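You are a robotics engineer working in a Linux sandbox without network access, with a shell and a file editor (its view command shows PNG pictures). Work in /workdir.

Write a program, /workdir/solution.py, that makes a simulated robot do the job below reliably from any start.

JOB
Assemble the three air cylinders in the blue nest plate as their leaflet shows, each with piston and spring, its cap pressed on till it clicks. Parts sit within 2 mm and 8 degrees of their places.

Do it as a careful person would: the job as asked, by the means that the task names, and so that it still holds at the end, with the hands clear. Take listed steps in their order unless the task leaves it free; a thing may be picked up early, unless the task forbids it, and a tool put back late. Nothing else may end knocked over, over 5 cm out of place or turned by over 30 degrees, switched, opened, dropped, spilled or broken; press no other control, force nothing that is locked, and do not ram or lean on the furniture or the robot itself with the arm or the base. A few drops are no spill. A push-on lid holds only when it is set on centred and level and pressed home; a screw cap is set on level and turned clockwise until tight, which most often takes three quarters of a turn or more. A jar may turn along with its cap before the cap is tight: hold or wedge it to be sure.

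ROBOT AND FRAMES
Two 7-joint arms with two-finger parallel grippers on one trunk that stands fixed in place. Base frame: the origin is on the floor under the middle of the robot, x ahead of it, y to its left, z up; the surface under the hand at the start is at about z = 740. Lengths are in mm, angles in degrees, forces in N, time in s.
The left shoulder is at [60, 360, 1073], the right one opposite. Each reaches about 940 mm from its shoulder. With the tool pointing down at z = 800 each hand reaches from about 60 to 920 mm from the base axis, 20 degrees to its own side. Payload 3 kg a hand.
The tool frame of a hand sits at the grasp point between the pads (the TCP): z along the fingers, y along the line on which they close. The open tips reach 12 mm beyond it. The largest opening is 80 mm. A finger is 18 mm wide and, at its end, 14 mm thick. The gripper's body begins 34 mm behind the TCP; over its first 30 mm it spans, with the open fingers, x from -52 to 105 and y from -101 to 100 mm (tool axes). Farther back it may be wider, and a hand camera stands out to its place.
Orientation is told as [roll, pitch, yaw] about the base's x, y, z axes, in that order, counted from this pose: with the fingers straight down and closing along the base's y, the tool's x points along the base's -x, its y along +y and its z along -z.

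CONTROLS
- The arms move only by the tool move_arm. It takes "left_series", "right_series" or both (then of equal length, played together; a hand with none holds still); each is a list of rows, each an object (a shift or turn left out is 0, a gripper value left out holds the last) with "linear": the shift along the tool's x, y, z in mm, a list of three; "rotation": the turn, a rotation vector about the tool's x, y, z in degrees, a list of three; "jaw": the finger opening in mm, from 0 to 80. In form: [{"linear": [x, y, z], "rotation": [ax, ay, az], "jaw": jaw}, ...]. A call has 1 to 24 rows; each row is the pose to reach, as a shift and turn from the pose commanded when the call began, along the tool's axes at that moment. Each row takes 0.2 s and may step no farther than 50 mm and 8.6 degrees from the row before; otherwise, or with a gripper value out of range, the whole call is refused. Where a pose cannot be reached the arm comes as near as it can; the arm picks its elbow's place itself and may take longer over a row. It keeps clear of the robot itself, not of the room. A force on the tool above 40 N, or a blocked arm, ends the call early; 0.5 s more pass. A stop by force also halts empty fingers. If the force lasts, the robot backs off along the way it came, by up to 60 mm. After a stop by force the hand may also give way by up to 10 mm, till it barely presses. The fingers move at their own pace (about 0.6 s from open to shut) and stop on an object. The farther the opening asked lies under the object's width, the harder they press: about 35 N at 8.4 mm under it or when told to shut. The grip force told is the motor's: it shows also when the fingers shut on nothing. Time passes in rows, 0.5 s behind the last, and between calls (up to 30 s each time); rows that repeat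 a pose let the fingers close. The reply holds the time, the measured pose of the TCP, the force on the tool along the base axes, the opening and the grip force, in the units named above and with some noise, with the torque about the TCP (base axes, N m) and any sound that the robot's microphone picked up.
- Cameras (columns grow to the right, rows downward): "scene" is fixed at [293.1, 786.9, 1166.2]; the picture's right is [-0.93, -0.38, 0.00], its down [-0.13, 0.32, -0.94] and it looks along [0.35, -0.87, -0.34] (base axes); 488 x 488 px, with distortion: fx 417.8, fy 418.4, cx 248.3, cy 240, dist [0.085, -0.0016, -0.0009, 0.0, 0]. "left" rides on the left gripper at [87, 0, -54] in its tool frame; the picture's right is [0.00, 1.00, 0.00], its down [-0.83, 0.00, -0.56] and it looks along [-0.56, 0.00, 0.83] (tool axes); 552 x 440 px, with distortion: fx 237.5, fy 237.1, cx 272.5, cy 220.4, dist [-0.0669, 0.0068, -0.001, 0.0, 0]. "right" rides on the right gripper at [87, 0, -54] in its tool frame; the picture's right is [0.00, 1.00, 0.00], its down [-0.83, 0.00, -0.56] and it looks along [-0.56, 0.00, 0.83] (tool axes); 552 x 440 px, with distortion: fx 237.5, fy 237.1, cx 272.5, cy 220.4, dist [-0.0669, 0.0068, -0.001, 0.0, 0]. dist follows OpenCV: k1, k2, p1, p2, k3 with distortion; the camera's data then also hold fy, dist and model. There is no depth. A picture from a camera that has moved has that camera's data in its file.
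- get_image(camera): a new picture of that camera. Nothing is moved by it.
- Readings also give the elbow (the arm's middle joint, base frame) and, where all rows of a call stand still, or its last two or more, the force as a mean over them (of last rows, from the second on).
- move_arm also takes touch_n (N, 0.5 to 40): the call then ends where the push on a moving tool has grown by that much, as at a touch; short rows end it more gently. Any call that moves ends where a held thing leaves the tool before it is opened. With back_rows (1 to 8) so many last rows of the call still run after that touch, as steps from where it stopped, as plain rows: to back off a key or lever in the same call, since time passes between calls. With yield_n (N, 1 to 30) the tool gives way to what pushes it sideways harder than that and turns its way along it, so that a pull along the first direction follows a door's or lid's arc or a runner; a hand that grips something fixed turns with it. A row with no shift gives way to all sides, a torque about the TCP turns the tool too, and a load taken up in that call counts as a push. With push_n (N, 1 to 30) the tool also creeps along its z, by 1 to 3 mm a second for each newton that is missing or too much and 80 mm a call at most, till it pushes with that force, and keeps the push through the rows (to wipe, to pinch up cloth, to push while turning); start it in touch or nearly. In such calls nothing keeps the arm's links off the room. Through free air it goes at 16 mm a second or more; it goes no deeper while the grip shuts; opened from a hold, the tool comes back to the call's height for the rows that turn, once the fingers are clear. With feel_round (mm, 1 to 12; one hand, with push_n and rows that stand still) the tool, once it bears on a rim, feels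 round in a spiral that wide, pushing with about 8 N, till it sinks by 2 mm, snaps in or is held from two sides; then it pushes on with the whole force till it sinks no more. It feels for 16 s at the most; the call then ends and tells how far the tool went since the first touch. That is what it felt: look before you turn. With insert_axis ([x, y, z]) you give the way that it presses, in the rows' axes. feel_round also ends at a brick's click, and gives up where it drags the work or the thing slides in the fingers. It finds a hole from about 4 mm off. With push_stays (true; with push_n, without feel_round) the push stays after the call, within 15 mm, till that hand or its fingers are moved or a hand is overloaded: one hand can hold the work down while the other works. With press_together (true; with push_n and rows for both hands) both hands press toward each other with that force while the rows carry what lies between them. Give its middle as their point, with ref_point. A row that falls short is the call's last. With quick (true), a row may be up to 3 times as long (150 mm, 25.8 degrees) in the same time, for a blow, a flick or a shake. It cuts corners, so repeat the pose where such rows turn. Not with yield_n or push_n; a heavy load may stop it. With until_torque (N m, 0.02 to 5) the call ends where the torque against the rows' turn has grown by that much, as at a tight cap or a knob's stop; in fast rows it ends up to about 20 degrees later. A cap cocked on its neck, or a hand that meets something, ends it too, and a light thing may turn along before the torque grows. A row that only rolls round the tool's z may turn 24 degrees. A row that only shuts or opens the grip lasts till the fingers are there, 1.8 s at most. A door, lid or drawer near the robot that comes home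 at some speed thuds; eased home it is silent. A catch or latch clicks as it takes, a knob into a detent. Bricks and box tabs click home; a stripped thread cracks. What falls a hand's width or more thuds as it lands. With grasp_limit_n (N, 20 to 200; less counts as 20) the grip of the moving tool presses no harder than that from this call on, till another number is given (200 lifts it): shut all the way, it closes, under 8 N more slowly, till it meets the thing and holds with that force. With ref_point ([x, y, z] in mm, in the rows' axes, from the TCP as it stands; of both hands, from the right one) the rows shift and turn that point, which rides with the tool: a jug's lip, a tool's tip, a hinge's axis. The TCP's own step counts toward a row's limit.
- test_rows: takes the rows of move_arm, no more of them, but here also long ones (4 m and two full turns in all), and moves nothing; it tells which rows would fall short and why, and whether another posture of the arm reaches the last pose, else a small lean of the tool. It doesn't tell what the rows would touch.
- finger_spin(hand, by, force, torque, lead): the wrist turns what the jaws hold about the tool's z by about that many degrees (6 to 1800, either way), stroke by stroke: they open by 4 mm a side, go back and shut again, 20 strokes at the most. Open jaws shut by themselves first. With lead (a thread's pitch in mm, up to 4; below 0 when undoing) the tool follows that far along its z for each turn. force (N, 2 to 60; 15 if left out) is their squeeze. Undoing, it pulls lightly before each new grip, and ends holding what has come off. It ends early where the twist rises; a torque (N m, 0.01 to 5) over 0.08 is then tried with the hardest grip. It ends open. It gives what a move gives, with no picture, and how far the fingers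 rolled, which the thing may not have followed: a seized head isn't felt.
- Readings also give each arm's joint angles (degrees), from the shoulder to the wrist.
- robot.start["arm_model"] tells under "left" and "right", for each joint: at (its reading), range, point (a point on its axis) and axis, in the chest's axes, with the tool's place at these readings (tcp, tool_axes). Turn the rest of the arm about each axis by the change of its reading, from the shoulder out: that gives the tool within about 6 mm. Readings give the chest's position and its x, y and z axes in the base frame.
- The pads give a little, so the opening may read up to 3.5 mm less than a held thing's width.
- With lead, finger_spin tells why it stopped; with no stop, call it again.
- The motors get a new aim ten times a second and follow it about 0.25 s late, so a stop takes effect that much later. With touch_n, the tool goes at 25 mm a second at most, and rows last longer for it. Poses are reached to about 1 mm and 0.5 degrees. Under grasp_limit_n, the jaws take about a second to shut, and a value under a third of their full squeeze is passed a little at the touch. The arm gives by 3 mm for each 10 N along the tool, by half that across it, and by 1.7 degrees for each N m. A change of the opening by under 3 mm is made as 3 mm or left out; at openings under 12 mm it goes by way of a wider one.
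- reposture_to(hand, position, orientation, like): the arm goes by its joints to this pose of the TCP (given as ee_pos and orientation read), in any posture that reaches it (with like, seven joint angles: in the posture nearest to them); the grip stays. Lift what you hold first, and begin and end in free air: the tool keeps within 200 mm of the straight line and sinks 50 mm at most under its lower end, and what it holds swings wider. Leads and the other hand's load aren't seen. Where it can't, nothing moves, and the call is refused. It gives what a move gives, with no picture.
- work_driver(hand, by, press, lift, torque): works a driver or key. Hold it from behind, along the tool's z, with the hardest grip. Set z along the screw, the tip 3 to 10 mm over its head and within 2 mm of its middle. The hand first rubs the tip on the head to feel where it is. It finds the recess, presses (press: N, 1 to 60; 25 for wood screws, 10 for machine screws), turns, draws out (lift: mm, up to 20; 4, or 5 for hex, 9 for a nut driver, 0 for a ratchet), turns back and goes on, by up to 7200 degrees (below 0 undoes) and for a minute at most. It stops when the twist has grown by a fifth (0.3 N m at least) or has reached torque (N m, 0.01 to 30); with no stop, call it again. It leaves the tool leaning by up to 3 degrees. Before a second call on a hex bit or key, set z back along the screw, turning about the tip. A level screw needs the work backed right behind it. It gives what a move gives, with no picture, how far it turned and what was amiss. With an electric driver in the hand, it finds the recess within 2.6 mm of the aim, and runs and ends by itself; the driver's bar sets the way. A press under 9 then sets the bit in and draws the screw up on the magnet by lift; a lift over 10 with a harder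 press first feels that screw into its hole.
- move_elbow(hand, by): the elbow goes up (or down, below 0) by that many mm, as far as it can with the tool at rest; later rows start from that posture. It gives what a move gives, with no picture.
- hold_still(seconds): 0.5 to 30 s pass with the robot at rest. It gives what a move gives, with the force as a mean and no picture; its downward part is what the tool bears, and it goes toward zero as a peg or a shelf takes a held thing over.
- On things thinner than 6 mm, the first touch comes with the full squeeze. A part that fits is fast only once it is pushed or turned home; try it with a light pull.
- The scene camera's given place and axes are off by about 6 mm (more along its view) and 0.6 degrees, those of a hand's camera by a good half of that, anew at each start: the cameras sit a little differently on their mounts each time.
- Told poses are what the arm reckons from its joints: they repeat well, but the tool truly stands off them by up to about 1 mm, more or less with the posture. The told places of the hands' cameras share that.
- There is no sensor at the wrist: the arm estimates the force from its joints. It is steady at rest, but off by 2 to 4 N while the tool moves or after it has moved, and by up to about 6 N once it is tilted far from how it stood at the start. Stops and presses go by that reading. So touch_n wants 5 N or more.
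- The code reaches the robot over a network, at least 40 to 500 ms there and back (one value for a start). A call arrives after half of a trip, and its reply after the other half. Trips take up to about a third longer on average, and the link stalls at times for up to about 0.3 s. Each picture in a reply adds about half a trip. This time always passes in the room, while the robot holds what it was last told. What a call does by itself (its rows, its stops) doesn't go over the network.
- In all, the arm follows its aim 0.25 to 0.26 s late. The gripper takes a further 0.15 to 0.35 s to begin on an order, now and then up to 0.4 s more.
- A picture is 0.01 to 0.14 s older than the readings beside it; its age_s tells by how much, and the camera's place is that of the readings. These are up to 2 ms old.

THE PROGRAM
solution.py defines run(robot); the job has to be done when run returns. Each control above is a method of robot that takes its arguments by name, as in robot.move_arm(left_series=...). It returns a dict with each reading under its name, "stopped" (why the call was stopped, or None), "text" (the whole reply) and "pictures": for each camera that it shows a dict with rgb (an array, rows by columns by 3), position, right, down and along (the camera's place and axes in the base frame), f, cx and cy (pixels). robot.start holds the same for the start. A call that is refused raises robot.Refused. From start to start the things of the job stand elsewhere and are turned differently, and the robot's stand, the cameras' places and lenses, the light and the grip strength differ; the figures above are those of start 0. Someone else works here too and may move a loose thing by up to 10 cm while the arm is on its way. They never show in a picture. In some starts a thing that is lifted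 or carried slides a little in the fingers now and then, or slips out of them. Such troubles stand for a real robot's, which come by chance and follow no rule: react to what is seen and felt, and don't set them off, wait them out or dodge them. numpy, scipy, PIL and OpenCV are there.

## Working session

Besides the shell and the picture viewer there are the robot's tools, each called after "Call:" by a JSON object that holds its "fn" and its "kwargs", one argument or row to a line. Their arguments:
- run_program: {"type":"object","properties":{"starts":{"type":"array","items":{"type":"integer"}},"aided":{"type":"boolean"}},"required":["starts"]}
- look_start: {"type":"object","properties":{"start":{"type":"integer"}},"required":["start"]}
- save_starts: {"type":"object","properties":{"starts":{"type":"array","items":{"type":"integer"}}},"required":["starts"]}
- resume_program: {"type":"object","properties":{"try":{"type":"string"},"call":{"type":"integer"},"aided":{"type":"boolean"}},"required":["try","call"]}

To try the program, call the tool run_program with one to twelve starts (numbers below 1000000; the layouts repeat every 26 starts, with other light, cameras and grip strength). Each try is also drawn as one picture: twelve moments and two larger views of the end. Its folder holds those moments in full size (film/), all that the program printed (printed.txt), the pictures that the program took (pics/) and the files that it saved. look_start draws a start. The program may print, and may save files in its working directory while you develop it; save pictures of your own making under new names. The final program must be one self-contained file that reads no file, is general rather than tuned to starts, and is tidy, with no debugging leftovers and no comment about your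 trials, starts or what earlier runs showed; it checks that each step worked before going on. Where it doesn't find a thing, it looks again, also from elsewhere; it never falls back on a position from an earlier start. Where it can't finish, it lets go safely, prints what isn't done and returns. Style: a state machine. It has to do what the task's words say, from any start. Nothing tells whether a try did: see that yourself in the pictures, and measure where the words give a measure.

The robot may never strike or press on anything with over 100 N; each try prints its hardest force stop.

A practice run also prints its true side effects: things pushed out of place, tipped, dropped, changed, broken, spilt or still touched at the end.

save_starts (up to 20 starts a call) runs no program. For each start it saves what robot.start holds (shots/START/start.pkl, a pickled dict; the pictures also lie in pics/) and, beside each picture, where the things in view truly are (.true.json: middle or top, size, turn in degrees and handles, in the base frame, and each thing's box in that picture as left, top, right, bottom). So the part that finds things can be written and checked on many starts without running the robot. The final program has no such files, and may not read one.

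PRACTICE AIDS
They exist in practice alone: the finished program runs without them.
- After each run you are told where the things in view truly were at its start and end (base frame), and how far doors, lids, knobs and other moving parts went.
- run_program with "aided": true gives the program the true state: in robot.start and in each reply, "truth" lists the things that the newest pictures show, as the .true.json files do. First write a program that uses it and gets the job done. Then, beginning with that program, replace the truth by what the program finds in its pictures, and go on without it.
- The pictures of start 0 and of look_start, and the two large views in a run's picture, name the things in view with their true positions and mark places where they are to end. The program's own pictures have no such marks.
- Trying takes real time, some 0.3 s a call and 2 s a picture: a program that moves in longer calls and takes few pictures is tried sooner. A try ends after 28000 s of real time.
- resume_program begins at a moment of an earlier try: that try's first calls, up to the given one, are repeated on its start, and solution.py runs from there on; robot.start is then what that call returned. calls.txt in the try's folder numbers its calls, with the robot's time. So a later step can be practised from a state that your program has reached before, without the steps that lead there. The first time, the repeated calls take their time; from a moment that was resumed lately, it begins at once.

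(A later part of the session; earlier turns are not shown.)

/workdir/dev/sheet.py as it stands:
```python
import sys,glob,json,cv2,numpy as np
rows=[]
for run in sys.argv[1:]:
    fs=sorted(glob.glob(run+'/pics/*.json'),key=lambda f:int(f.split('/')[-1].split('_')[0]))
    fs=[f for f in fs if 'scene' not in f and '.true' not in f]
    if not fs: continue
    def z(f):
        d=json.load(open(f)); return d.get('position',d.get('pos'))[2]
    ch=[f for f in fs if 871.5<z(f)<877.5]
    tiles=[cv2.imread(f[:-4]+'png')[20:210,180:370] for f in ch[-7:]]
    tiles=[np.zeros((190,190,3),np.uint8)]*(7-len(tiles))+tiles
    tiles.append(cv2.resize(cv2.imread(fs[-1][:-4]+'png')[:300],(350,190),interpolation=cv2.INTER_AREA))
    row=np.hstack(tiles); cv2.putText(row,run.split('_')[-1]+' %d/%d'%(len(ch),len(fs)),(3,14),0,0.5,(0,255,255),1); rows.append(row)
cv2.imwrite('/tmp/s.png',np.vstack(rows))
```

View /tmp/s.png

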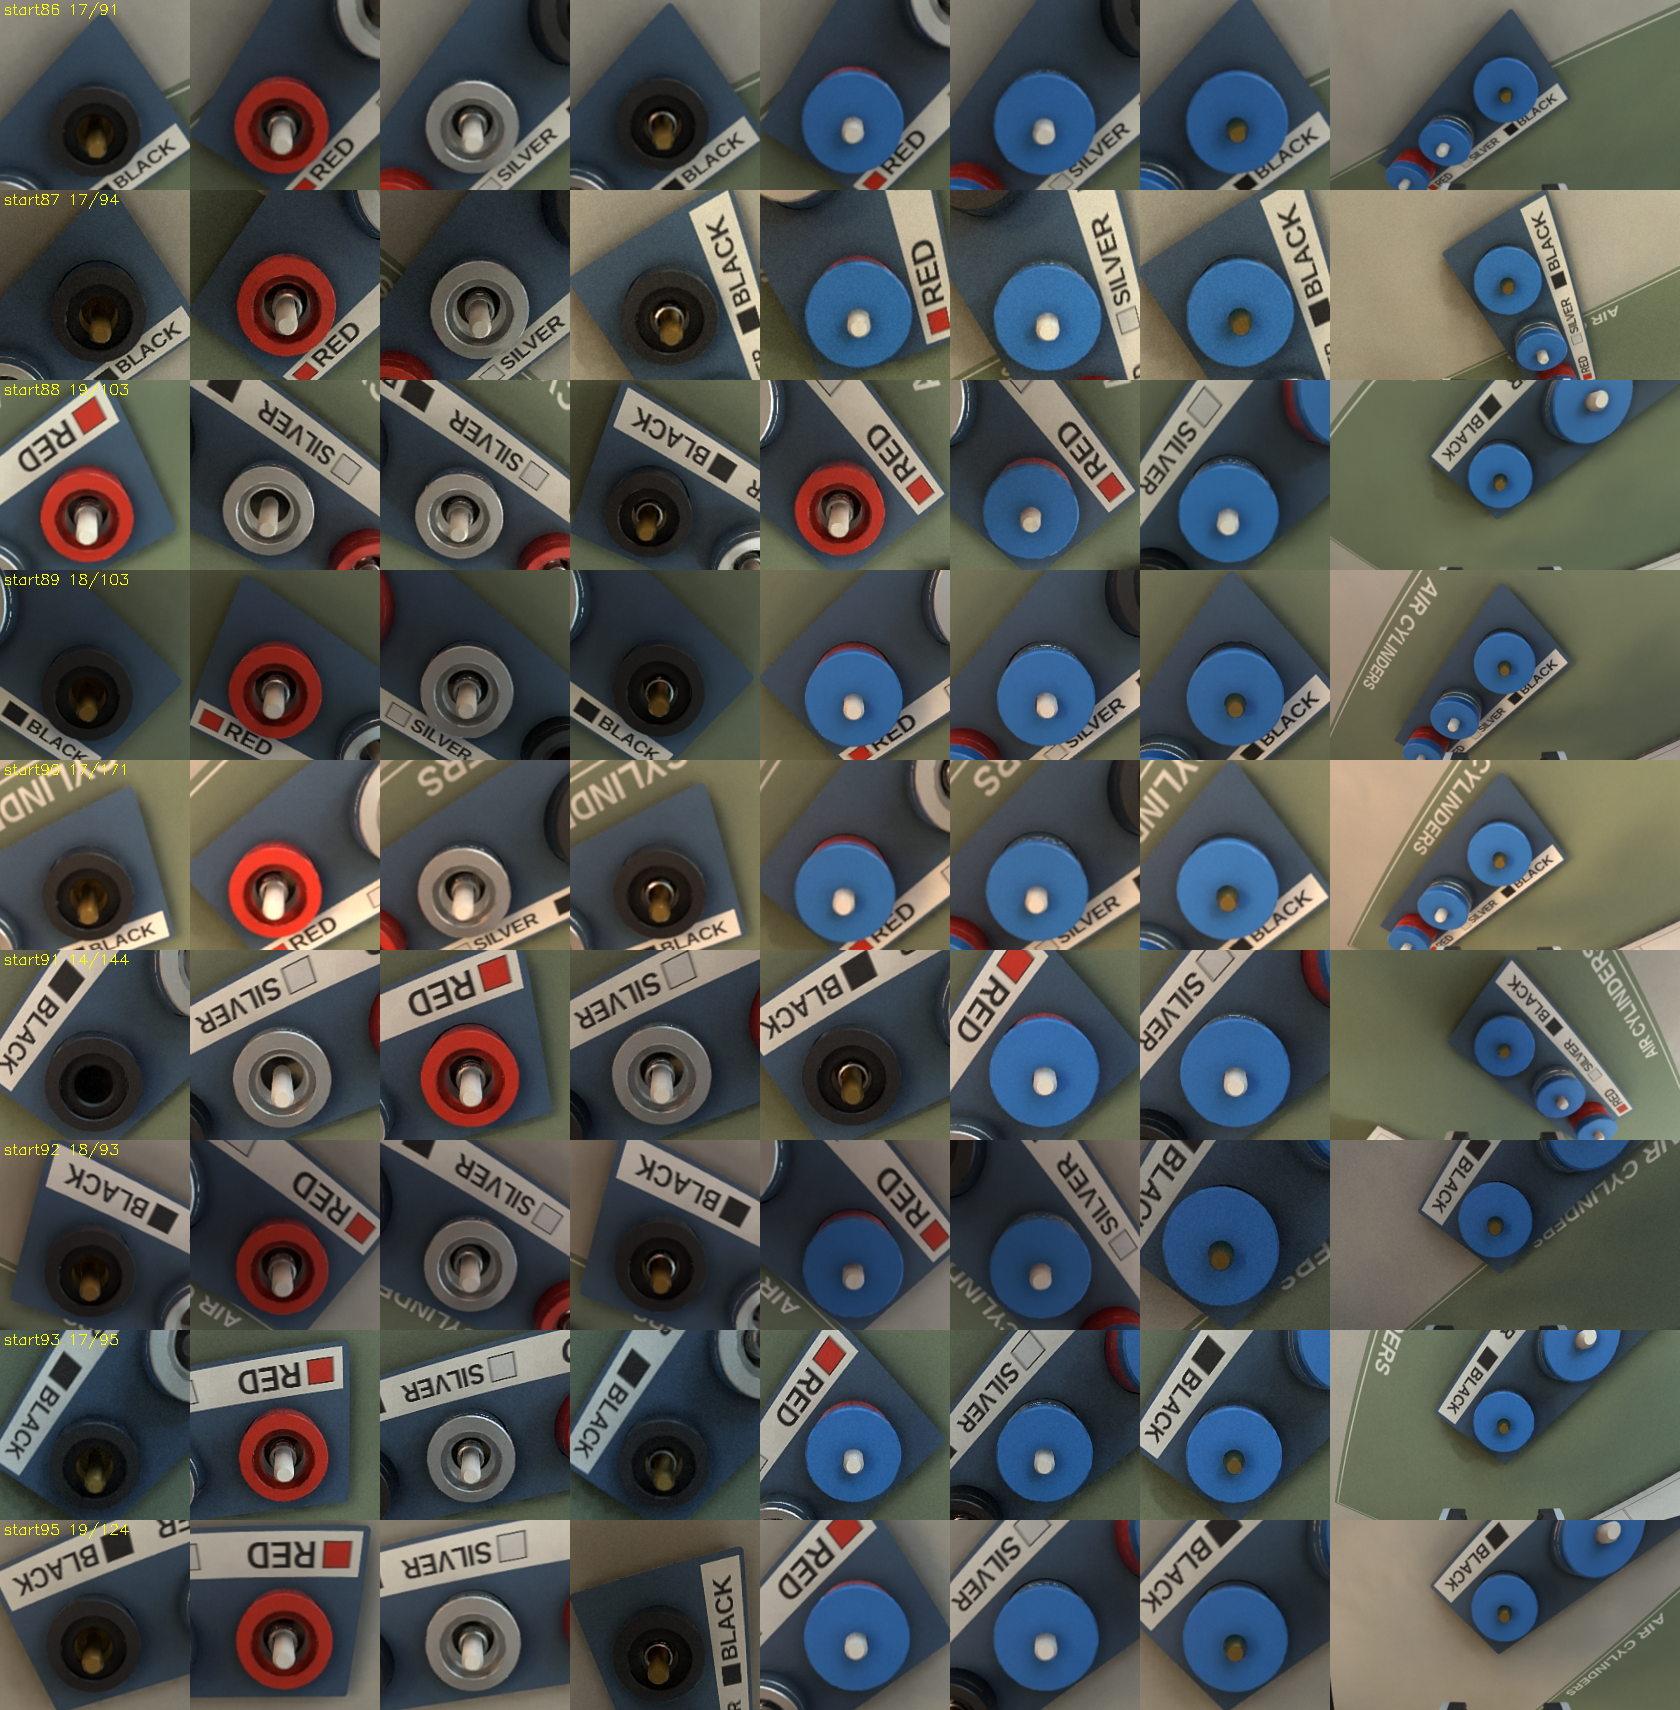

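Call:
{"fn": "run_program", "kwargs": {
  "starts": [98,99,100,101,102,103,104,105,106,107,108,109],
  "aided": false
}}

```text
start 98: the program ran to its end; ended at 652 s after 418 calls; force stops 0; side effects: none; picture: runs/034_start98/film.png
truly, at the start (base frame, mm): blue nest plate middle [557.0, 254.0, 749.0], turned 78.0 degrees; red cylinder housing middle [499.0, 406.0, 752.0], turned -111.0 degrees; white piston middle [670.0, 90.0, 759.0], turned 163.0 degrees; return spring middle [600.0, -28.0, 746.0], turned 147.0 degrees; silver cylinder housing middle [688.0, 252.0, 752.0], turned 153.0 degrees; white piston middle [670.0, 142.0, 759.0], turned -125.0 degrees; return spring middle [608.0, 20.0, 746.0], turned -112.0 degrees; black cylinder housing middle [487.0, 491.0, 752.0], turned -23.0 degrees; small brass piston middle [573.0, 25.0, 759.0], turned 16.0 degrees; return spring middle [641.0, 328.0, 746.0], turned -154.0 degrees; blue end cap middle [681.0, 402.0, 746.0], turned -78.0 degrees; blue end cap middle [687.0, 5.0, 746.0], turned -166.0 degrees; blue end cap middle [450.0, -39.0, 746.0], turned -174.0 degrees; solenoid coil middle [592.0, 556.0, 754.0], turned -85.0 degrees; brass thumb nut middle [528.0, 615.0, 747.0], turned 90.0 degrees; yellow coil cap middle [648.0, 555.0, 747.0], turned 90.0 degrees
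truly, at the end (base frame, mm): blue nest plate middle [557.0, 254.0, 749.0], turned 78.0 degrees; red cylinder housing middle [540.0, 194.0, 762.0], turned -136.0 degrees; white piston middle [553.0, 254.0, 772.0], turned 178.0 degrees; silver cylinder housing middle [553.0, 254.0, 762.0], turned 111.0 degrees; white piston middle [540.0, 194.0, 772.0], turned -124.0 degrees; black cylinder housing middle [566.0, 315.0, 762.0], turned -5.0 degrees; small brass piston middle [566.0, 315.0, 772.0], turned 44.0 degrees; blue end cap middle [553.0, 254.0, 777.0], turned -115.0 degrees; blue end cap middle [566.0, 315.0, 777.0], turned -101.0 degrees; blue end cap middle [540.0, 194.0, 777.0], turned 142.0 degrees; solenoid coil middle [592.0, 556.0, 754.0], turned -85.0 degrees; yellow coil cap middle [648.0, 555.0, 747.0], turned 90.0 degrees; pressure gauge middle [713.0, 555.0, 764.0], turned -90.0 degrees; brass thumb nut middle [528.0, 615.0, 747.0], turned 90.0 degrees; solenoid coil middle [592.0, 614.0, 754.0], turned -102.0 degrees; air cylinder leaflet middle [906.0, 198.0, 873.0], turned -89.0 degrees
Cap of the silver cylinder: looking for the part.
All three cylinders are assembled.

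start 99: the program ran to its end; ended at 900 s after 443 calls; force stops 0; side effects: none; picture: runs/034_start99/film.png
truly, at the start (base frame, mm): blue nest plate middle [591.0, 9.0, 749.0], turned -83.0 degrees; red cylinder housing middle [806.0, 62.0, 752.0], turned 65.0 degrees; white piston middle [772.0, -311.0, 759.0], turned 3.0 degrees; return spring middle [592.0, 136.0, 746.0], turned 97.0 degrees; silver cylinder housing middle [771.0, 259.0, 752.0], turned 47.0 degrees; white piston middle [462.0, 5.0, 759.0], turned -83.0 degrees; return spring middle [690.0, 163.0, 746.0], turned -27.0 degrees; black cylinder housing middle [516.0, 328.0, 752.0], turned -101.0 degrees; small brass piston middle [743.0, -30.0, 759.0], turned -103.0 degrees; return spring middle [692.0, -2.0, 746.0], turned 135.0 degrees; blue end cap middle [712.0, 46.0, 746.0], turned 96.0 degrees; blue end cap middle [574.0, -207.0, 746.0], turned -158.0 degrees; blue end cap middle [803.0, -59.0, 746.0], turned -172.0 degrees; solenoid coil middle [642.0, 405.0, 754.0], turned -85.0 degrees; pressure gauge middle [763.0, 405.0, 764.0], turned -90.0 degrees; yellow coil cap middle [698.0, 405.0, 747.0], turned 90.0 degrees
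truly, at the end (base frame, mm): blue nest plate middle [591.0, 9.0, 749.0], turned -83.0 degrees; red cylinder housing middle [589.0, 71.0, 762.0], turned 48.0 degrees; white piston middle [596.0, 10.0, 772.0], turned 33.0 degrees; silver cylinder housing middle [596.0, 10.0, 762.0], turned 21.0 degrees; white piston middle [589.0, 71.0, 772.0], turned -70.0 degrees; return spring middle [596.0, 10.0, 765.0], turned -39.0 degrees; black cylinder housing middle [604.0, -52.0, 762.0], turned -135.0 degrees; small brass piston middle [604.0, -52.0, 772.0], turned -100.0 degrees; return spring middle [604.0, -53.0, 765.0], turned 74.0 degrees; blue end cap middle [596.0, 10.0, 777.0], turned 119.0 degrees; blue end cap middle [589.0, 71.0, 777.0], turned -125.0 degrees; blue end cap middle [604.0, -52.0, 777.0], turned -145.0 degrees; brass thumb nut middle [578.0, 525.0, 747.0], turned 90.0 degrees; brass thumb nut middle [578.0, 465.0, 747.0], turned 90.0 degrees; solenoid coil middle [642.0, 526.0, 754.0], turned -82.0 degrees; solenoid coil middle [642.0, 464.0, 754.0], turned -102.0 degrees
Spring of the red cylinder: it has slid in the fingers.
All three cylinders are assembled.

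start 100: the program ran to its end; ended at 785 s after 479 calls; force stops 0; side effects: none; picture: runs/034_start100/film.png
truly, at the start (base frame, mm): blue nest plate middle [589.0, 26.0, 749.0], turned 88.0 degrees; red cylinder housing middle [696.0, 261.0, 752.0], turned 112.0 degrees; white piston middle [432.0, 3.0, 759.0], turned -43.0 degrees; return spring middle [626.0, -242.0, 746.0], turned 24.0 degrees; silver cylinder housing middle [680.0, 96.0, 752.0], turned -35.0 degrees; white piston middle [412.0, -272.0, 759.0], turned 32.0 degrees; return spring middle [515.0, -122.0, 746.0], turned 33.0 degrees; black cylinder housing middle [551.0, 174.0, 752.0], turned -12.0 degrees; small brass piston middle [479.0, 77.0, 759.0], turned 10.0 degrees; return spring middle [566.0, -175.0, 746.0], turned -145.0 degrees; blue end cap middle [490.0, -47.0, 746.0], turned 150.0 degrees; blue end cap middle [663.0, 185.0, 746.0], turned 62.0 degrees; blue end cap middle [696.0, -153.0, 746.0], turned 101.0 degrees; solenoid coil middle [592.0, 355.0, 754.0], turned -85.0 degrees; yellow coil cap middle [648.0, 355.0, 747.0], turned 90.0 degrees; pressure gauge middle [713.0, 355.0, 764.0], turned -90.0 degrees
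truly, at the end (base frame, mm): blue nest plate middle [589.0, 26.0, 749.0], turned 88.0 degrees; red cylinder housing middle [581.0, -36.0, 762.0], turned 91.0 degrees; white piston middle [581.0, -36.0, 772.0], turned -54.0 degrees; silver cylinder housing middle [584.0, 27.0, 762.0], turned -65.0 degrees; white piston middle [584.0, 27.0, 772.0], turned 54.0 degrees; black cylinder housing middle [588.0, 88.0, 762.0], turned -38.0 degrees; small brass piston middle [588.0, 88.0, 772.0], turned 14.0 degrees; blue end cap middle [581.0, -36.0, 777.0], turned 156.0 degrees; blue end cap middle [588.0, 88.0, 777.0], turned 28.0 degrees; blue end cap middle [584.0, 27.0, 777.0], turned 129.0 degrees; solenoid coil middle [592.0, 355.0, 754.0], turned -85.0 degrees; air cylinder leaflet middle [903.0, 21.0, 873.0], turned -87.0 degrees; yellow coil cap middle [648.0, 355.0, 747.0], turned 90.0 degrees; pressure gauge middle [713.0, 355.0, 764.0], turned -90.0 degrees; solenoid coil middle [592.0, 414.0, 754.0], turned -102.0 degrees; brass thumb nut middle [528.0, 415.0, 747.0], turned 90.0 degrees
Piston of the red cylinder: it has slid in the fingers.
Piston of the black cylinder: it has slid in the fingers.
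Cap of the black cylinder: it does not go in.
All three cylinders are assembled.

start 101: the program ran to its end; ended at 888 s after 432 calls; force stops 0; side effects: none; picture: runs/034_start101/film.png
truly, at the start (base frame, mm): blue nest plate middle [668.0, 149.0, 749.0], turned -90.0 degrees; red cylinder housing middle [778.0, 138.0, 752.0], turned -126.0 degrees; white piston middle [741.0, 47.0, 759.0], turned -95.0 degrees; return spring middle [839.0, 115.0, 746.0], turned 56.0 degrees; silver cylinder housing middle [686.0, 383.0, 752.0], turned -85.0 degrees; white piston middle [743.0, -65.0, 759.0], turned -84.0 degrees; return spring middle [525.0, -41.0, 746.0], turned -93.0 degrees; black cylinder housing middle [578.0, 475.0, 752.0], turned 131.0 degrees; small brass piston middle [856.0, 167.0, 759.0], turned 105.0 degrees; return spring middle [787.0, 33.0, 746.0], turned 89.0 degrees; blue end cap middle [536.0, 333.0, 746.0], turned 135.0 degrees; blue end cap middle [573.0, 243.0, 746.0], turned 105.0 degrees; blue end cap middle [814.0, 395.0, 746.0], turned -13.0 degrees
truly, at the end (base frame, mm): blue nest plate middle [667.0, 149.0, 749.0], turned -90.0 degrees; red cylinder housing middle [672.0, 211.0, 762.0], turned -123.0 degrees; silver cylinder housing middle [673.0, 149.0, 762.0], turned -122.0 degrees; white piston middle [673.0, 149.0, 772.0], turned -68.0 degrees; black cylinder housing middle [672.0, 86.0, 762.0], turned 54.0 degrees; small brass piston middle [672.0, 86.0, 772.0], turned 94.0 degrees; blue end cap middle [672.0, 211.0, 777.0], turned 93.0 degrees; blue end cap middle [673.0, 149.0, 777.0], turned 108.0 degrees; blue end cap middle [672.0, 86.0, 777.0], turned -59.0 degrees; air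 cylinder leaflet middle [1008.0, 188.0, 873.0], turned -90.0 degrees; solenoid coil middle [692.0, 556.0, 754.0], turned -85.0 degrees
All three cylinders are assembled.

start 102: the program ran to its end; ended at 669 s after 399 calls; force stops 0; side effects: none; picture: runs/034_start102/film.png
truly, at the start (base frame, mm): blue nest plate middle [471.0, -88.0, 749.0], turned -100.0 degrees; red cylinder housing middle [644.0, 134.0, 752.0], turned 96.0 degrees; white piston middle [522.0, 154.0, 759.0], turned -113.0 degrees; return spring middle [701.0, 129.0, 746.0], turned 141.0 degrees; silver cylinder housing middle [576.0, 219.0, 752.0], turned 151.0 degrees; white piston middle [564.0, 5.0, 759.0], turned 132.0 degrees; return spring middle [705.0, -185.0, 746.0], turned 25.0 degrees; black cylinder housing middle [732.0, -40.0, 752.0], turned 176.0 degrees; small brass piston middle [528.0, -236.0, 759.0], turned 174.0 degrees; return spring middle [711.0, 267.0, 746.0], turned 95.0 degrees; blue end cap middle [801.0, -118.0, 746.0], turned -179.0 degrees; blue end cap middle [657.0, -33.0, 746.0], turned 39.0 degrees; blue end cap middle [748.0, 74.0, 746.0], turned 48.0 degrees; solenoid coil middle [642.0, 405.0, 754.0], turned -85.0 degrees; brass thumb nut middle [578.0, 465.0, 747.0], turned 90.0 degrees; yellow coil cap middle [698.0, 405.0, 747.0], turned 90.0 degrees
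truly, at the end (base frame, mm): blue nest plate middle [471.0, -88.0, 749.0], turned -100.0 degrees; red cylinder housing middle [486.0, -28.0, 762.0], turned 74.0 degrees; white piston middle [486.0, -28.0, 772.0], turned -132.0 degrees; return spring middle [464.0, -150.0, 765.0], turned 107.0 degrees; silver cylinder housing middle [476.0, -90.0, 762.0], turned 109.0 degrees; white piston middle [476.0, -90.0, 772.0], turned 90.0 degrees; black cylinder housing middle [464.0, -151.0, 762.0], turned 155.0 degrees; small brass piston middle [464.0, -151.0, 772.0], turned -172.0 degrees; blue end cap middle [464.0, -151.0, 777.0], turned -159.0 degrees; blue end cap middle [486.0, -28.0, 777.0], turned 21.0 degrees; blue end cap middle [476.0, -90.0, 777.0], turned 14.0 degrees; brass thumb nut middle [578.0, 525.0, 747.0], turned 90.0 degrees; brass thumb nut middle [578.0, 465.0, 747.0], turned 90.0 degrees; solenoid coil middle [642.0, 526.0, 754.0], turned -82.0 degrees; solenoid coil middle [642.0, 405.0, 754.0], turned -85.0 degrees; yellow coil cap middle [698.0, 525.0, 747.0], turned 90.0 degrees
All three cylinders are assembled.

start 103: the program ran to its end; ended at 639 s after 394 calls; force stops 0; side effects: none; picture: runs/034_start103/film.png
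truly, at the start (base frame, mm): blue nest plate middle [425.0, 172.0, 749.0], turned -121.0 degrees; red cylinder housing middle [614.0, -12.0, 752.0], turned -163.0 degrees; white piston middle [568.0, -83.0, 759.0], turned -91.0 degrees; return spring middle [599.0, -183.0, 746.0], turned -51.0 degrees; silver cylinder housing middle [562.0, 347.0, 752.0], turned -41.0 degrees; white piston middle [747.0, -105.0, 759.0], turned 26.0 degrees; return spring middle [550.0, 141.0, 746.0], turned 7.0 degrees; black cylinder housing middle [592.0, 157.0, 752.0], turned 179.0 degrees; small brass piston middle [675.0, -198.0, 759.0], turned 131.0 degrees; return spring middle [702.0, 77.0, 746.0], turned -32.0 degrees; blue end cap middle [646.0, 91.0, 746.0], turned 78.0 degrees; blue end cap middle [580.0, 70.0, 746.0], turned -20.0 degrees; blue end cap middle [507.0, 26.0, 746.0], turned -142.0 degrees; solenoid coil middle [592.0, 406.0, 754.0], turned -85.0 degrees; brass thumb nut middle [528.0, 465.0, 747.0], turned 90.0 degrees; solenoid coil middle [592.0, 464.0, 754.0], turned -102.0 degrees
truly, at the end (base frame, mm): blue nest plate middle [425.0, 172.0, 749.0], turned -121.0 degrees; red cylinder housing middle [461.0, 223.0, 762.0], turned -157.0 degrees; silver cylinder housing middle [429.0, 169.0, 762.0], turned -26.0 degrees; white piston middle [430.0, 169.0, 772.0], turned 67.0 degrees; black cylinder housing middle [397.0, 116.0, 762.0], turned 123.0 degrees; small brass piston middle [397.0, 116.0, 772.0], turned 171.0 degrees; blue end cap middle [397.0, 116.0, 777.0], turned 27.0 degrees; blue end cap middle [429.0, 169.0, 777.0], turned 23.0 degrees; blue end cap middle [461.0, 223.0, 777.0], turned -64.0 degrees; solenoid coil middle [592.0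, 406.0, 754.0], turned -85.0 degrees; brass thumb nut middle [528.0, 465.0, 747.0], turned 90.0 degrees; solenoid coil middle [592.0, 464.0, 754.0], turned -102.0 degrees; yellow coil cap middle [648.0, 405.0, 747.0], turned 90.0 degrees; brass thumb nut middle [528.0, 525.0, 747.0], turned 90.0 degrees; yellow coil cap middle [648.0, 465.0, 747.0], turned 90.0 degrees; pressure gauge middle [713.0, 405.0, 764.0], turned -90.0 degrees
All three cylinders are assembled.

start 104: the program ran to its end; ended at 831 s after 453 calls; force stops 0; side effects: none; picture: runs/034_start104/film.png
truly, at the start (base frame, mm): blue nest plate middle [646.0, -231.0, 749.0], turned -80.0 degrees; red cylinder housing middle [684.0, 152.0, 752.0], turned 7.0 degrees; white piston middle [741.0, 188.0, 759.0], turned -95.0 degrees; return spring middle [722.0, 23.0, 746.0], turned 34.0 degrees; silver cylinder housing middle [605.0, 121.0, 752.0], turned -64.0 degrees; white piston middle [745.0, -138.0, 759.0], turned -69.0 degrees; return spring middle [507.0, -54.0, 746.0], turned 155.0 degrees; black cylinder housing middle [619.0, 293.0, 752.0], turned 151.0 degrees; small brass piston middle [646.0, -50.0, 759.0], turned -3.0 degrees; return spring middle [642.0, 62.0, 746.0], turned -55.0 degrees; blue end cap middle [579.0, -39.0, 746.0], turned 163.0 degrees; blue end cap middle [727.0, -62.0, 746.0], turned -36.0 degrees; blue end cap middle [580.0, 45.0, 746.0], turned -82.0 degrees; solenoid coil middle [642.0, 356.0, 754.0], turned -85.0 degrees; yellow coil cap middle [698.0, 355.0, 747.0], turned 90.0 degrees; brass thumb nut middle [578.0, 415.0, 747.0], turned 90.0 degrees
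truly, at the end (base frame, mm): blue nest plate middle [646.0, -231.0, 749.0], turned -80.0 degrees; red cylinder housing middle [641.0, -169.0, 762.0], turned -17.0 degrees; white piston middle [651.0, -230.0, 772.0], turned -143.0 degrees; return spring middle [662.0, -291.0, 765.0], turned 11.0 degrees; silver cylinder housing middle [651.0, -230.0, 762.0], turned -53.0 degrees; white piston middle [641.0, -169.0, 772.0], turned -68.0 degrees; black cylinder housing middle [662.0, -291.0, 762.0], turned 49.0 degrees; small brass piston middle [662.0, -291.0, 772.0], turned -24.0 degrees; blue end cap middle [641.0, -169.0, 777.0], turned -150.0 degrees; blue end cap middle [662.0, -291.0, 777.0], turned -123.0 degrees; blue end cap middle [651.0, -230.0, 777.0], turned -67.0 degrees; brass thumb nut middle [578.0, 475.0, 747.0], turned 90.0 degrees; brass thumb nut middle [578.0, 415.0, 747.0], turned 90.0 degrees; solenoid coil middle [642.0, 476.0, 754.0], turned -82.0 degrees; solenoid coil middle [642.0, 414.0, 754.0], turned -102.0 degrees; solenoid coil middle [642.0, 356.0, 754.0], turned -85.0 degrees
All three cylinders are assembled.

start 105: the simulator could not run this start; take another

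start 106: the program ran to its end; ended at 637 s after 393 calls; force stops 0; side effects: none; picture: runs/034_start106/film.png
truly, at the start (base frame, mm): blue nest plate middle [659.0, 377.0, 749.0], turned -10.0 degrees; red cylinder housing middle [464.0, 139.0, 752.0], turned 179.0 degrees; white piston middle [380.0, 33.0, 759.0], turned -110.0 degrees; return spring middle [712.0, 10.0, 746.0], turned -60.0 degrees; silver cylinder housing middle [418.0, 300.0, 752.0], turned 115.0 degrees; white piston middle [580.0, -90.0, 759.0], turned 81.0 degrees; return spring middle [432.0, -137.0, 746.0], turned 55.0 degrees; black cylinder housing middle [697.0, 131.0, 752.0], turned -80.0 degrees; small brass piston middle [556.0, 67.0, 759.0], turned 100.0 degrees; return spring middle [530.0, -144.0, 746.0], turned -13.0 degrees; blue end cap middle [579.0, 188.0, 746.0], turned -11.0 degrees; blue end cap middle [380.0, 104.0, 746.0], turned 125.0 degrees; blue end cap middle [513.0, 8.0, 746.0], turned -63.0 degrees; solenoid coil middle [592.0, 505.0, 754.0], turned -85.0 degrees; brass thumb nut middle [528.0, 565.0, 747.0], turned 90.0 degrees; yellow coil cap middle [648.0, 505.0, 747.0], turned 90.0 degrees
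truly, at the end (base frame, mm): blue nest plate middle [659.0, 377.0, 749.0], turned -10.0 degrees; silver cylinder housing middle [659.0, 382.0, 762.0], turned 137.0 degrees; black cylinder housing middle [721.0, 371.0, 762.0], turned -60.0 degrees; small brass piston middle [721.0, 371.0, 772.0], turned 132.0 degrees; blue end cap middle [659.0, 382.0, 777.0], turned 10.0 degrees; blue end cap middle [721.0, 371.0, 777.0], turned -34.0 degrees; pressure gauge middle [713.0, 505.0, 764.0], turned -90.0 degrees; drilled parts holder middle [713.0, 565.0, 748.0], turned -90.0 degrees; brass thumb nut middle [528.0, 625.0, 747.0], turned 90.0 degrees; air cylinder leaflet middle [886.0, 77.0, 873.0], turned -89.0 degrees
All three cylinders are assembled.

start 107: the program ran to its end; ended at 722 s after 445 calls; force stops 0; side effects: none; picture: runs/034_start107/film.png
truly, at the start (base frame, mm): blue nest plate middle [567.0, 78.0, 749.0], turned 176.0 degrees; red cylinder housing middle [564.0, 205.0, 752.0], turned 10.0 degrees; white piston middle [616.0, 170.0, 759.0], turned 34.0 degrees; return spring middle [769.0, 100.0, 746.0], turned -146.0 degrees; silver cylinder housing middle [762.0, 260.0, 752.0], turned -90.0 degrees; white piston middle [659.0, 206.0, 759.0], turned -53.0 degrees; return spring middle [535.0, -37.0, 746.0], turned 21.0 degrees; black cylinder housing middle [826.0, 325.0, 752.0], turned -6.0 degrees; small brass piston middle [700.0, 14.0, 759.0], turned 44.0 degrees; return spring middle [629.0, -67.0, 746.0], turned -136.0 degrees; blue end cap middle [765.0, 34.0, 746.0], turned 71.0 degrees; blue end cap middle [704.0, -106.0, 746.0], turned 92.0 degrees; blue end cap middle [848.0, 122.0, 746.0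], turned 48.0 degrees; solenoid coil middle [692.0, 456.0, 754.0], turned -85.0 degrees; brass thumb nut middle [628.0, 515.0, 747.0], turned 90.0 degrees; yellow coil cap middle [748.0, 455.0, 747.0], turned 90.0 degrees
truly, at the end (base frame, mm): blue nest plate middle [567.0, 78.0, 749.0], turned 176.0 degrees; red cylinder housing middle [629.0, 70.0, 762.0], turned 1.0 degrees; silver cylinder housing middle [567.0, 73.0, 762.0], turned -103.0 degrees; white piston middle [567.0, 74.0, 772.0], turned -70.0 degrees; black cylinder housing middle [504.0, 77.0, 762.0], turned -36.0 degrees; small brass piston middle [504.0, 77.0, 772.0], turned 40.0 degrees; blue end cap middle [629.0, 70.0, 777.0], turned 70.0 degrees; blue end cap middle [567.0, 73.0, 777.0], turned 115.0 degrees; blue end cap middle [504.0, 77.0, 777.0], turned 33.0 degrees; solenoid coil middle [692.0, 456.0, 754.0], turned -85.0 degrees
Housing of the silver cylinder: it has slid in the fingers.
All three cylinders are assembled.

start 108: the simulator could not run this start; take another

start 109: the program ran to its end; ended at 665 s after 414 calls; force stops 0; side effects: none; picture: runs/034_start109/film.png
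truly, at the start (base frame, mm): blue nest plate middle [578.0, 190.0, 749.0], turned -90.0 degrees; red cylinder housing middle [612.0, 404.0, 752.0], turned -70.0 degrees; white piston middle [384.0, 249.0, 759.0], turned 123.0 degrees; return spring middle [521.0, 33.0, 746.0], turned 128.0 degrees; silver cylinder housing middle [705.0, 207.0, 752.0], turned -88.0 degrees; white piston middle [700.0, 40.0, 759.0], turned 10.0 degrees; return spring middle [480.0, 273.0, 746.0], turned -117.0 degrees; black cylinder housing middle [382.0, 430.0, 752.0], turned 151.0 degrees; small brass piston middle [665.0, 257.0, 759.0], turned -38.0 degrees; return spring middle [448.0, 250.0, 746.0], turned 99.0 degrees; blue end cap middle [496.0, 109.0, 746.0], turned -138.0 degrees; blue end cap middle [693.0, 350.0, 746.0], turned -88.0 degrees; blue end cap middle [623.0, -25.0, 746.0], turned -126.0 degrees; air cylinder leaflet middle [896.0, 126.0, 873.0], turned -90.0 degrees; solenoid coil middle [592.0, 556.0, 754.0], turned -85.0 degrees; brass thumb nut middle [528.0, 615.0, 747.0], turned 90.0 degrees
truly, at the end (base frame, mm): blue nest plate middle [578.0, 190.0, 749.0], turned -90.0 degrees; silver cylinder housing middle [583.0, 190.0, 762.0], turned -123.0 degrees; white piston middle [583.0, 190.0, 772.0], turned 19.0 degrees; black cylinder housing middle [584.0, 128.0, 762.0], turned 94.0 degrees; small brass piston middle [584.0, 128.0, 772.0], turned -53.0 degrees; blue end cap middle [583.0, 190.0, 777.0], turned -135.0 degrees; blue end cap middle [584.0, 128.0, 777.0], turned -136.0 degrees; air cylinder leaflet middle [896.0, 126.0, 873.0], turned -90.0 degrees
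All three cylinders are assembled.
```

```bash
cd /workdir && python3 dev/sheet.py runs/034_start9[89] runs/034_start10[0-4] runs/034_start10[679]; md5sum solution.py dev/final_v2.py; for w in "slipped out" "has slid" "does not go in" "looking for"; do echo "$w: 033 $(cat runs/033_*/printed.txt | grep -c "$w") in $(grep -l "$w" runs/033_*/printed.txt | wc -l) runs; 034 $(cat runs/034_*/printed.txt | grep -c "$w") in $(grep -l "$w" runs/034_*/printed.txt | wc -l) runs"; done
```

```text
cc6d224a7a575f6eda9c4bcbc7927be2  solution.py
cc6d224a7a575f6eda9c4bcbc7927be2  dev/final_v2.py
slipped out: 033 5 in 2 runs; 034 0 in 0 runs
has slid: 033 3 in 3 runs; 034 4 in 3 runs
does not go in: 033 0 in 0 runs; 034 1 in 1 runs
looking for: 033 11 in 5 runs; 034 1 in 1 runs
```

View /tmp/s.png

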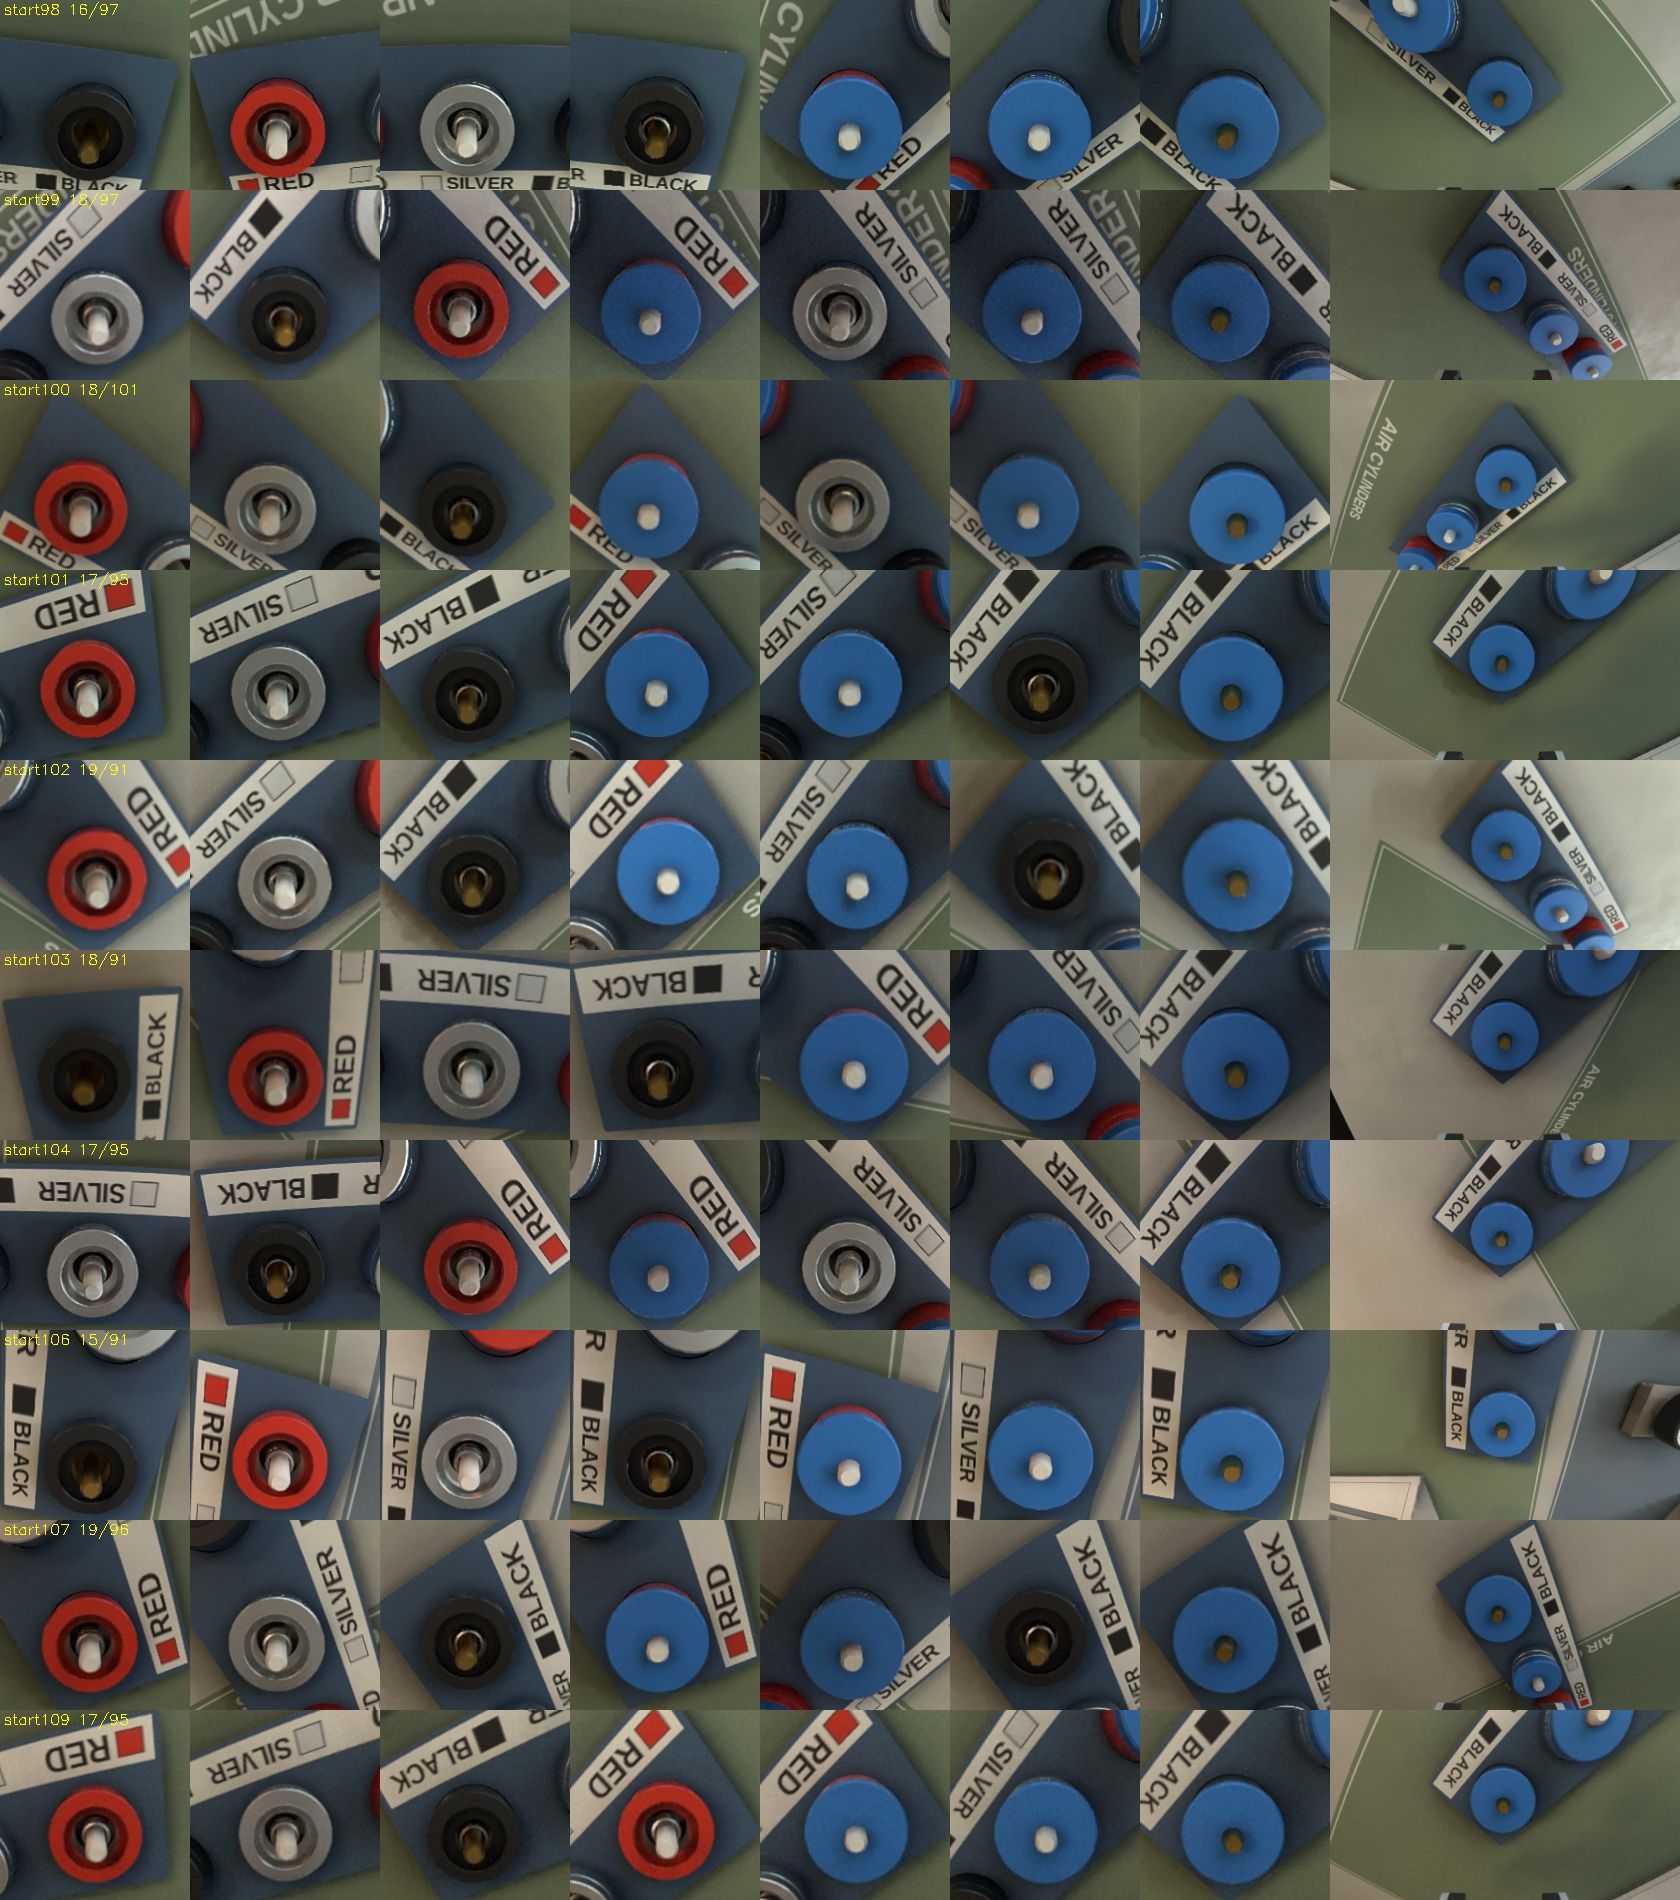

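View /workdir/runs/034_start109/film.png

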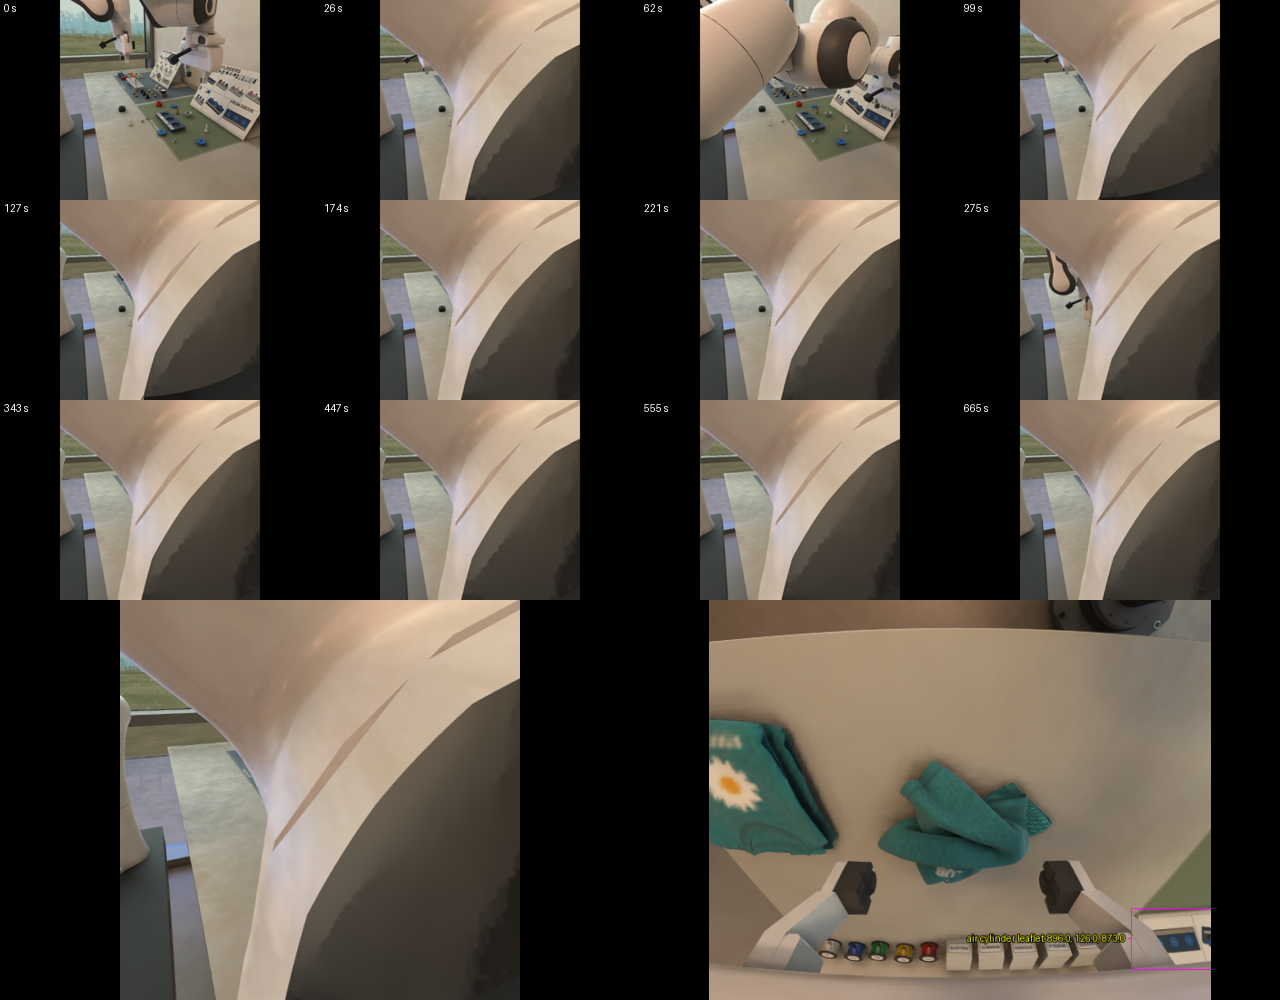

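View /workdir/runs/034_start106/film.png

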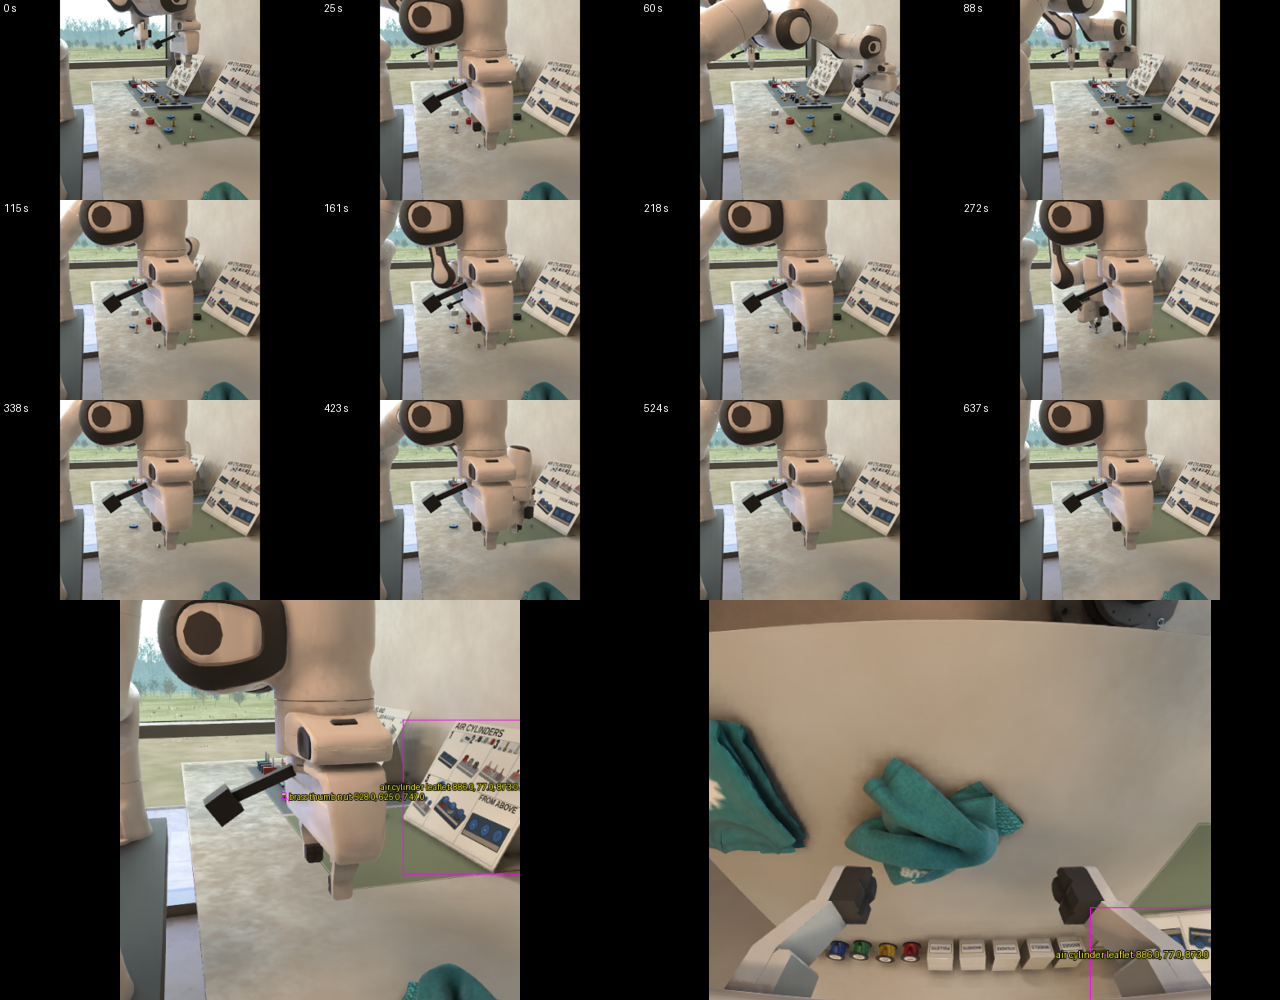

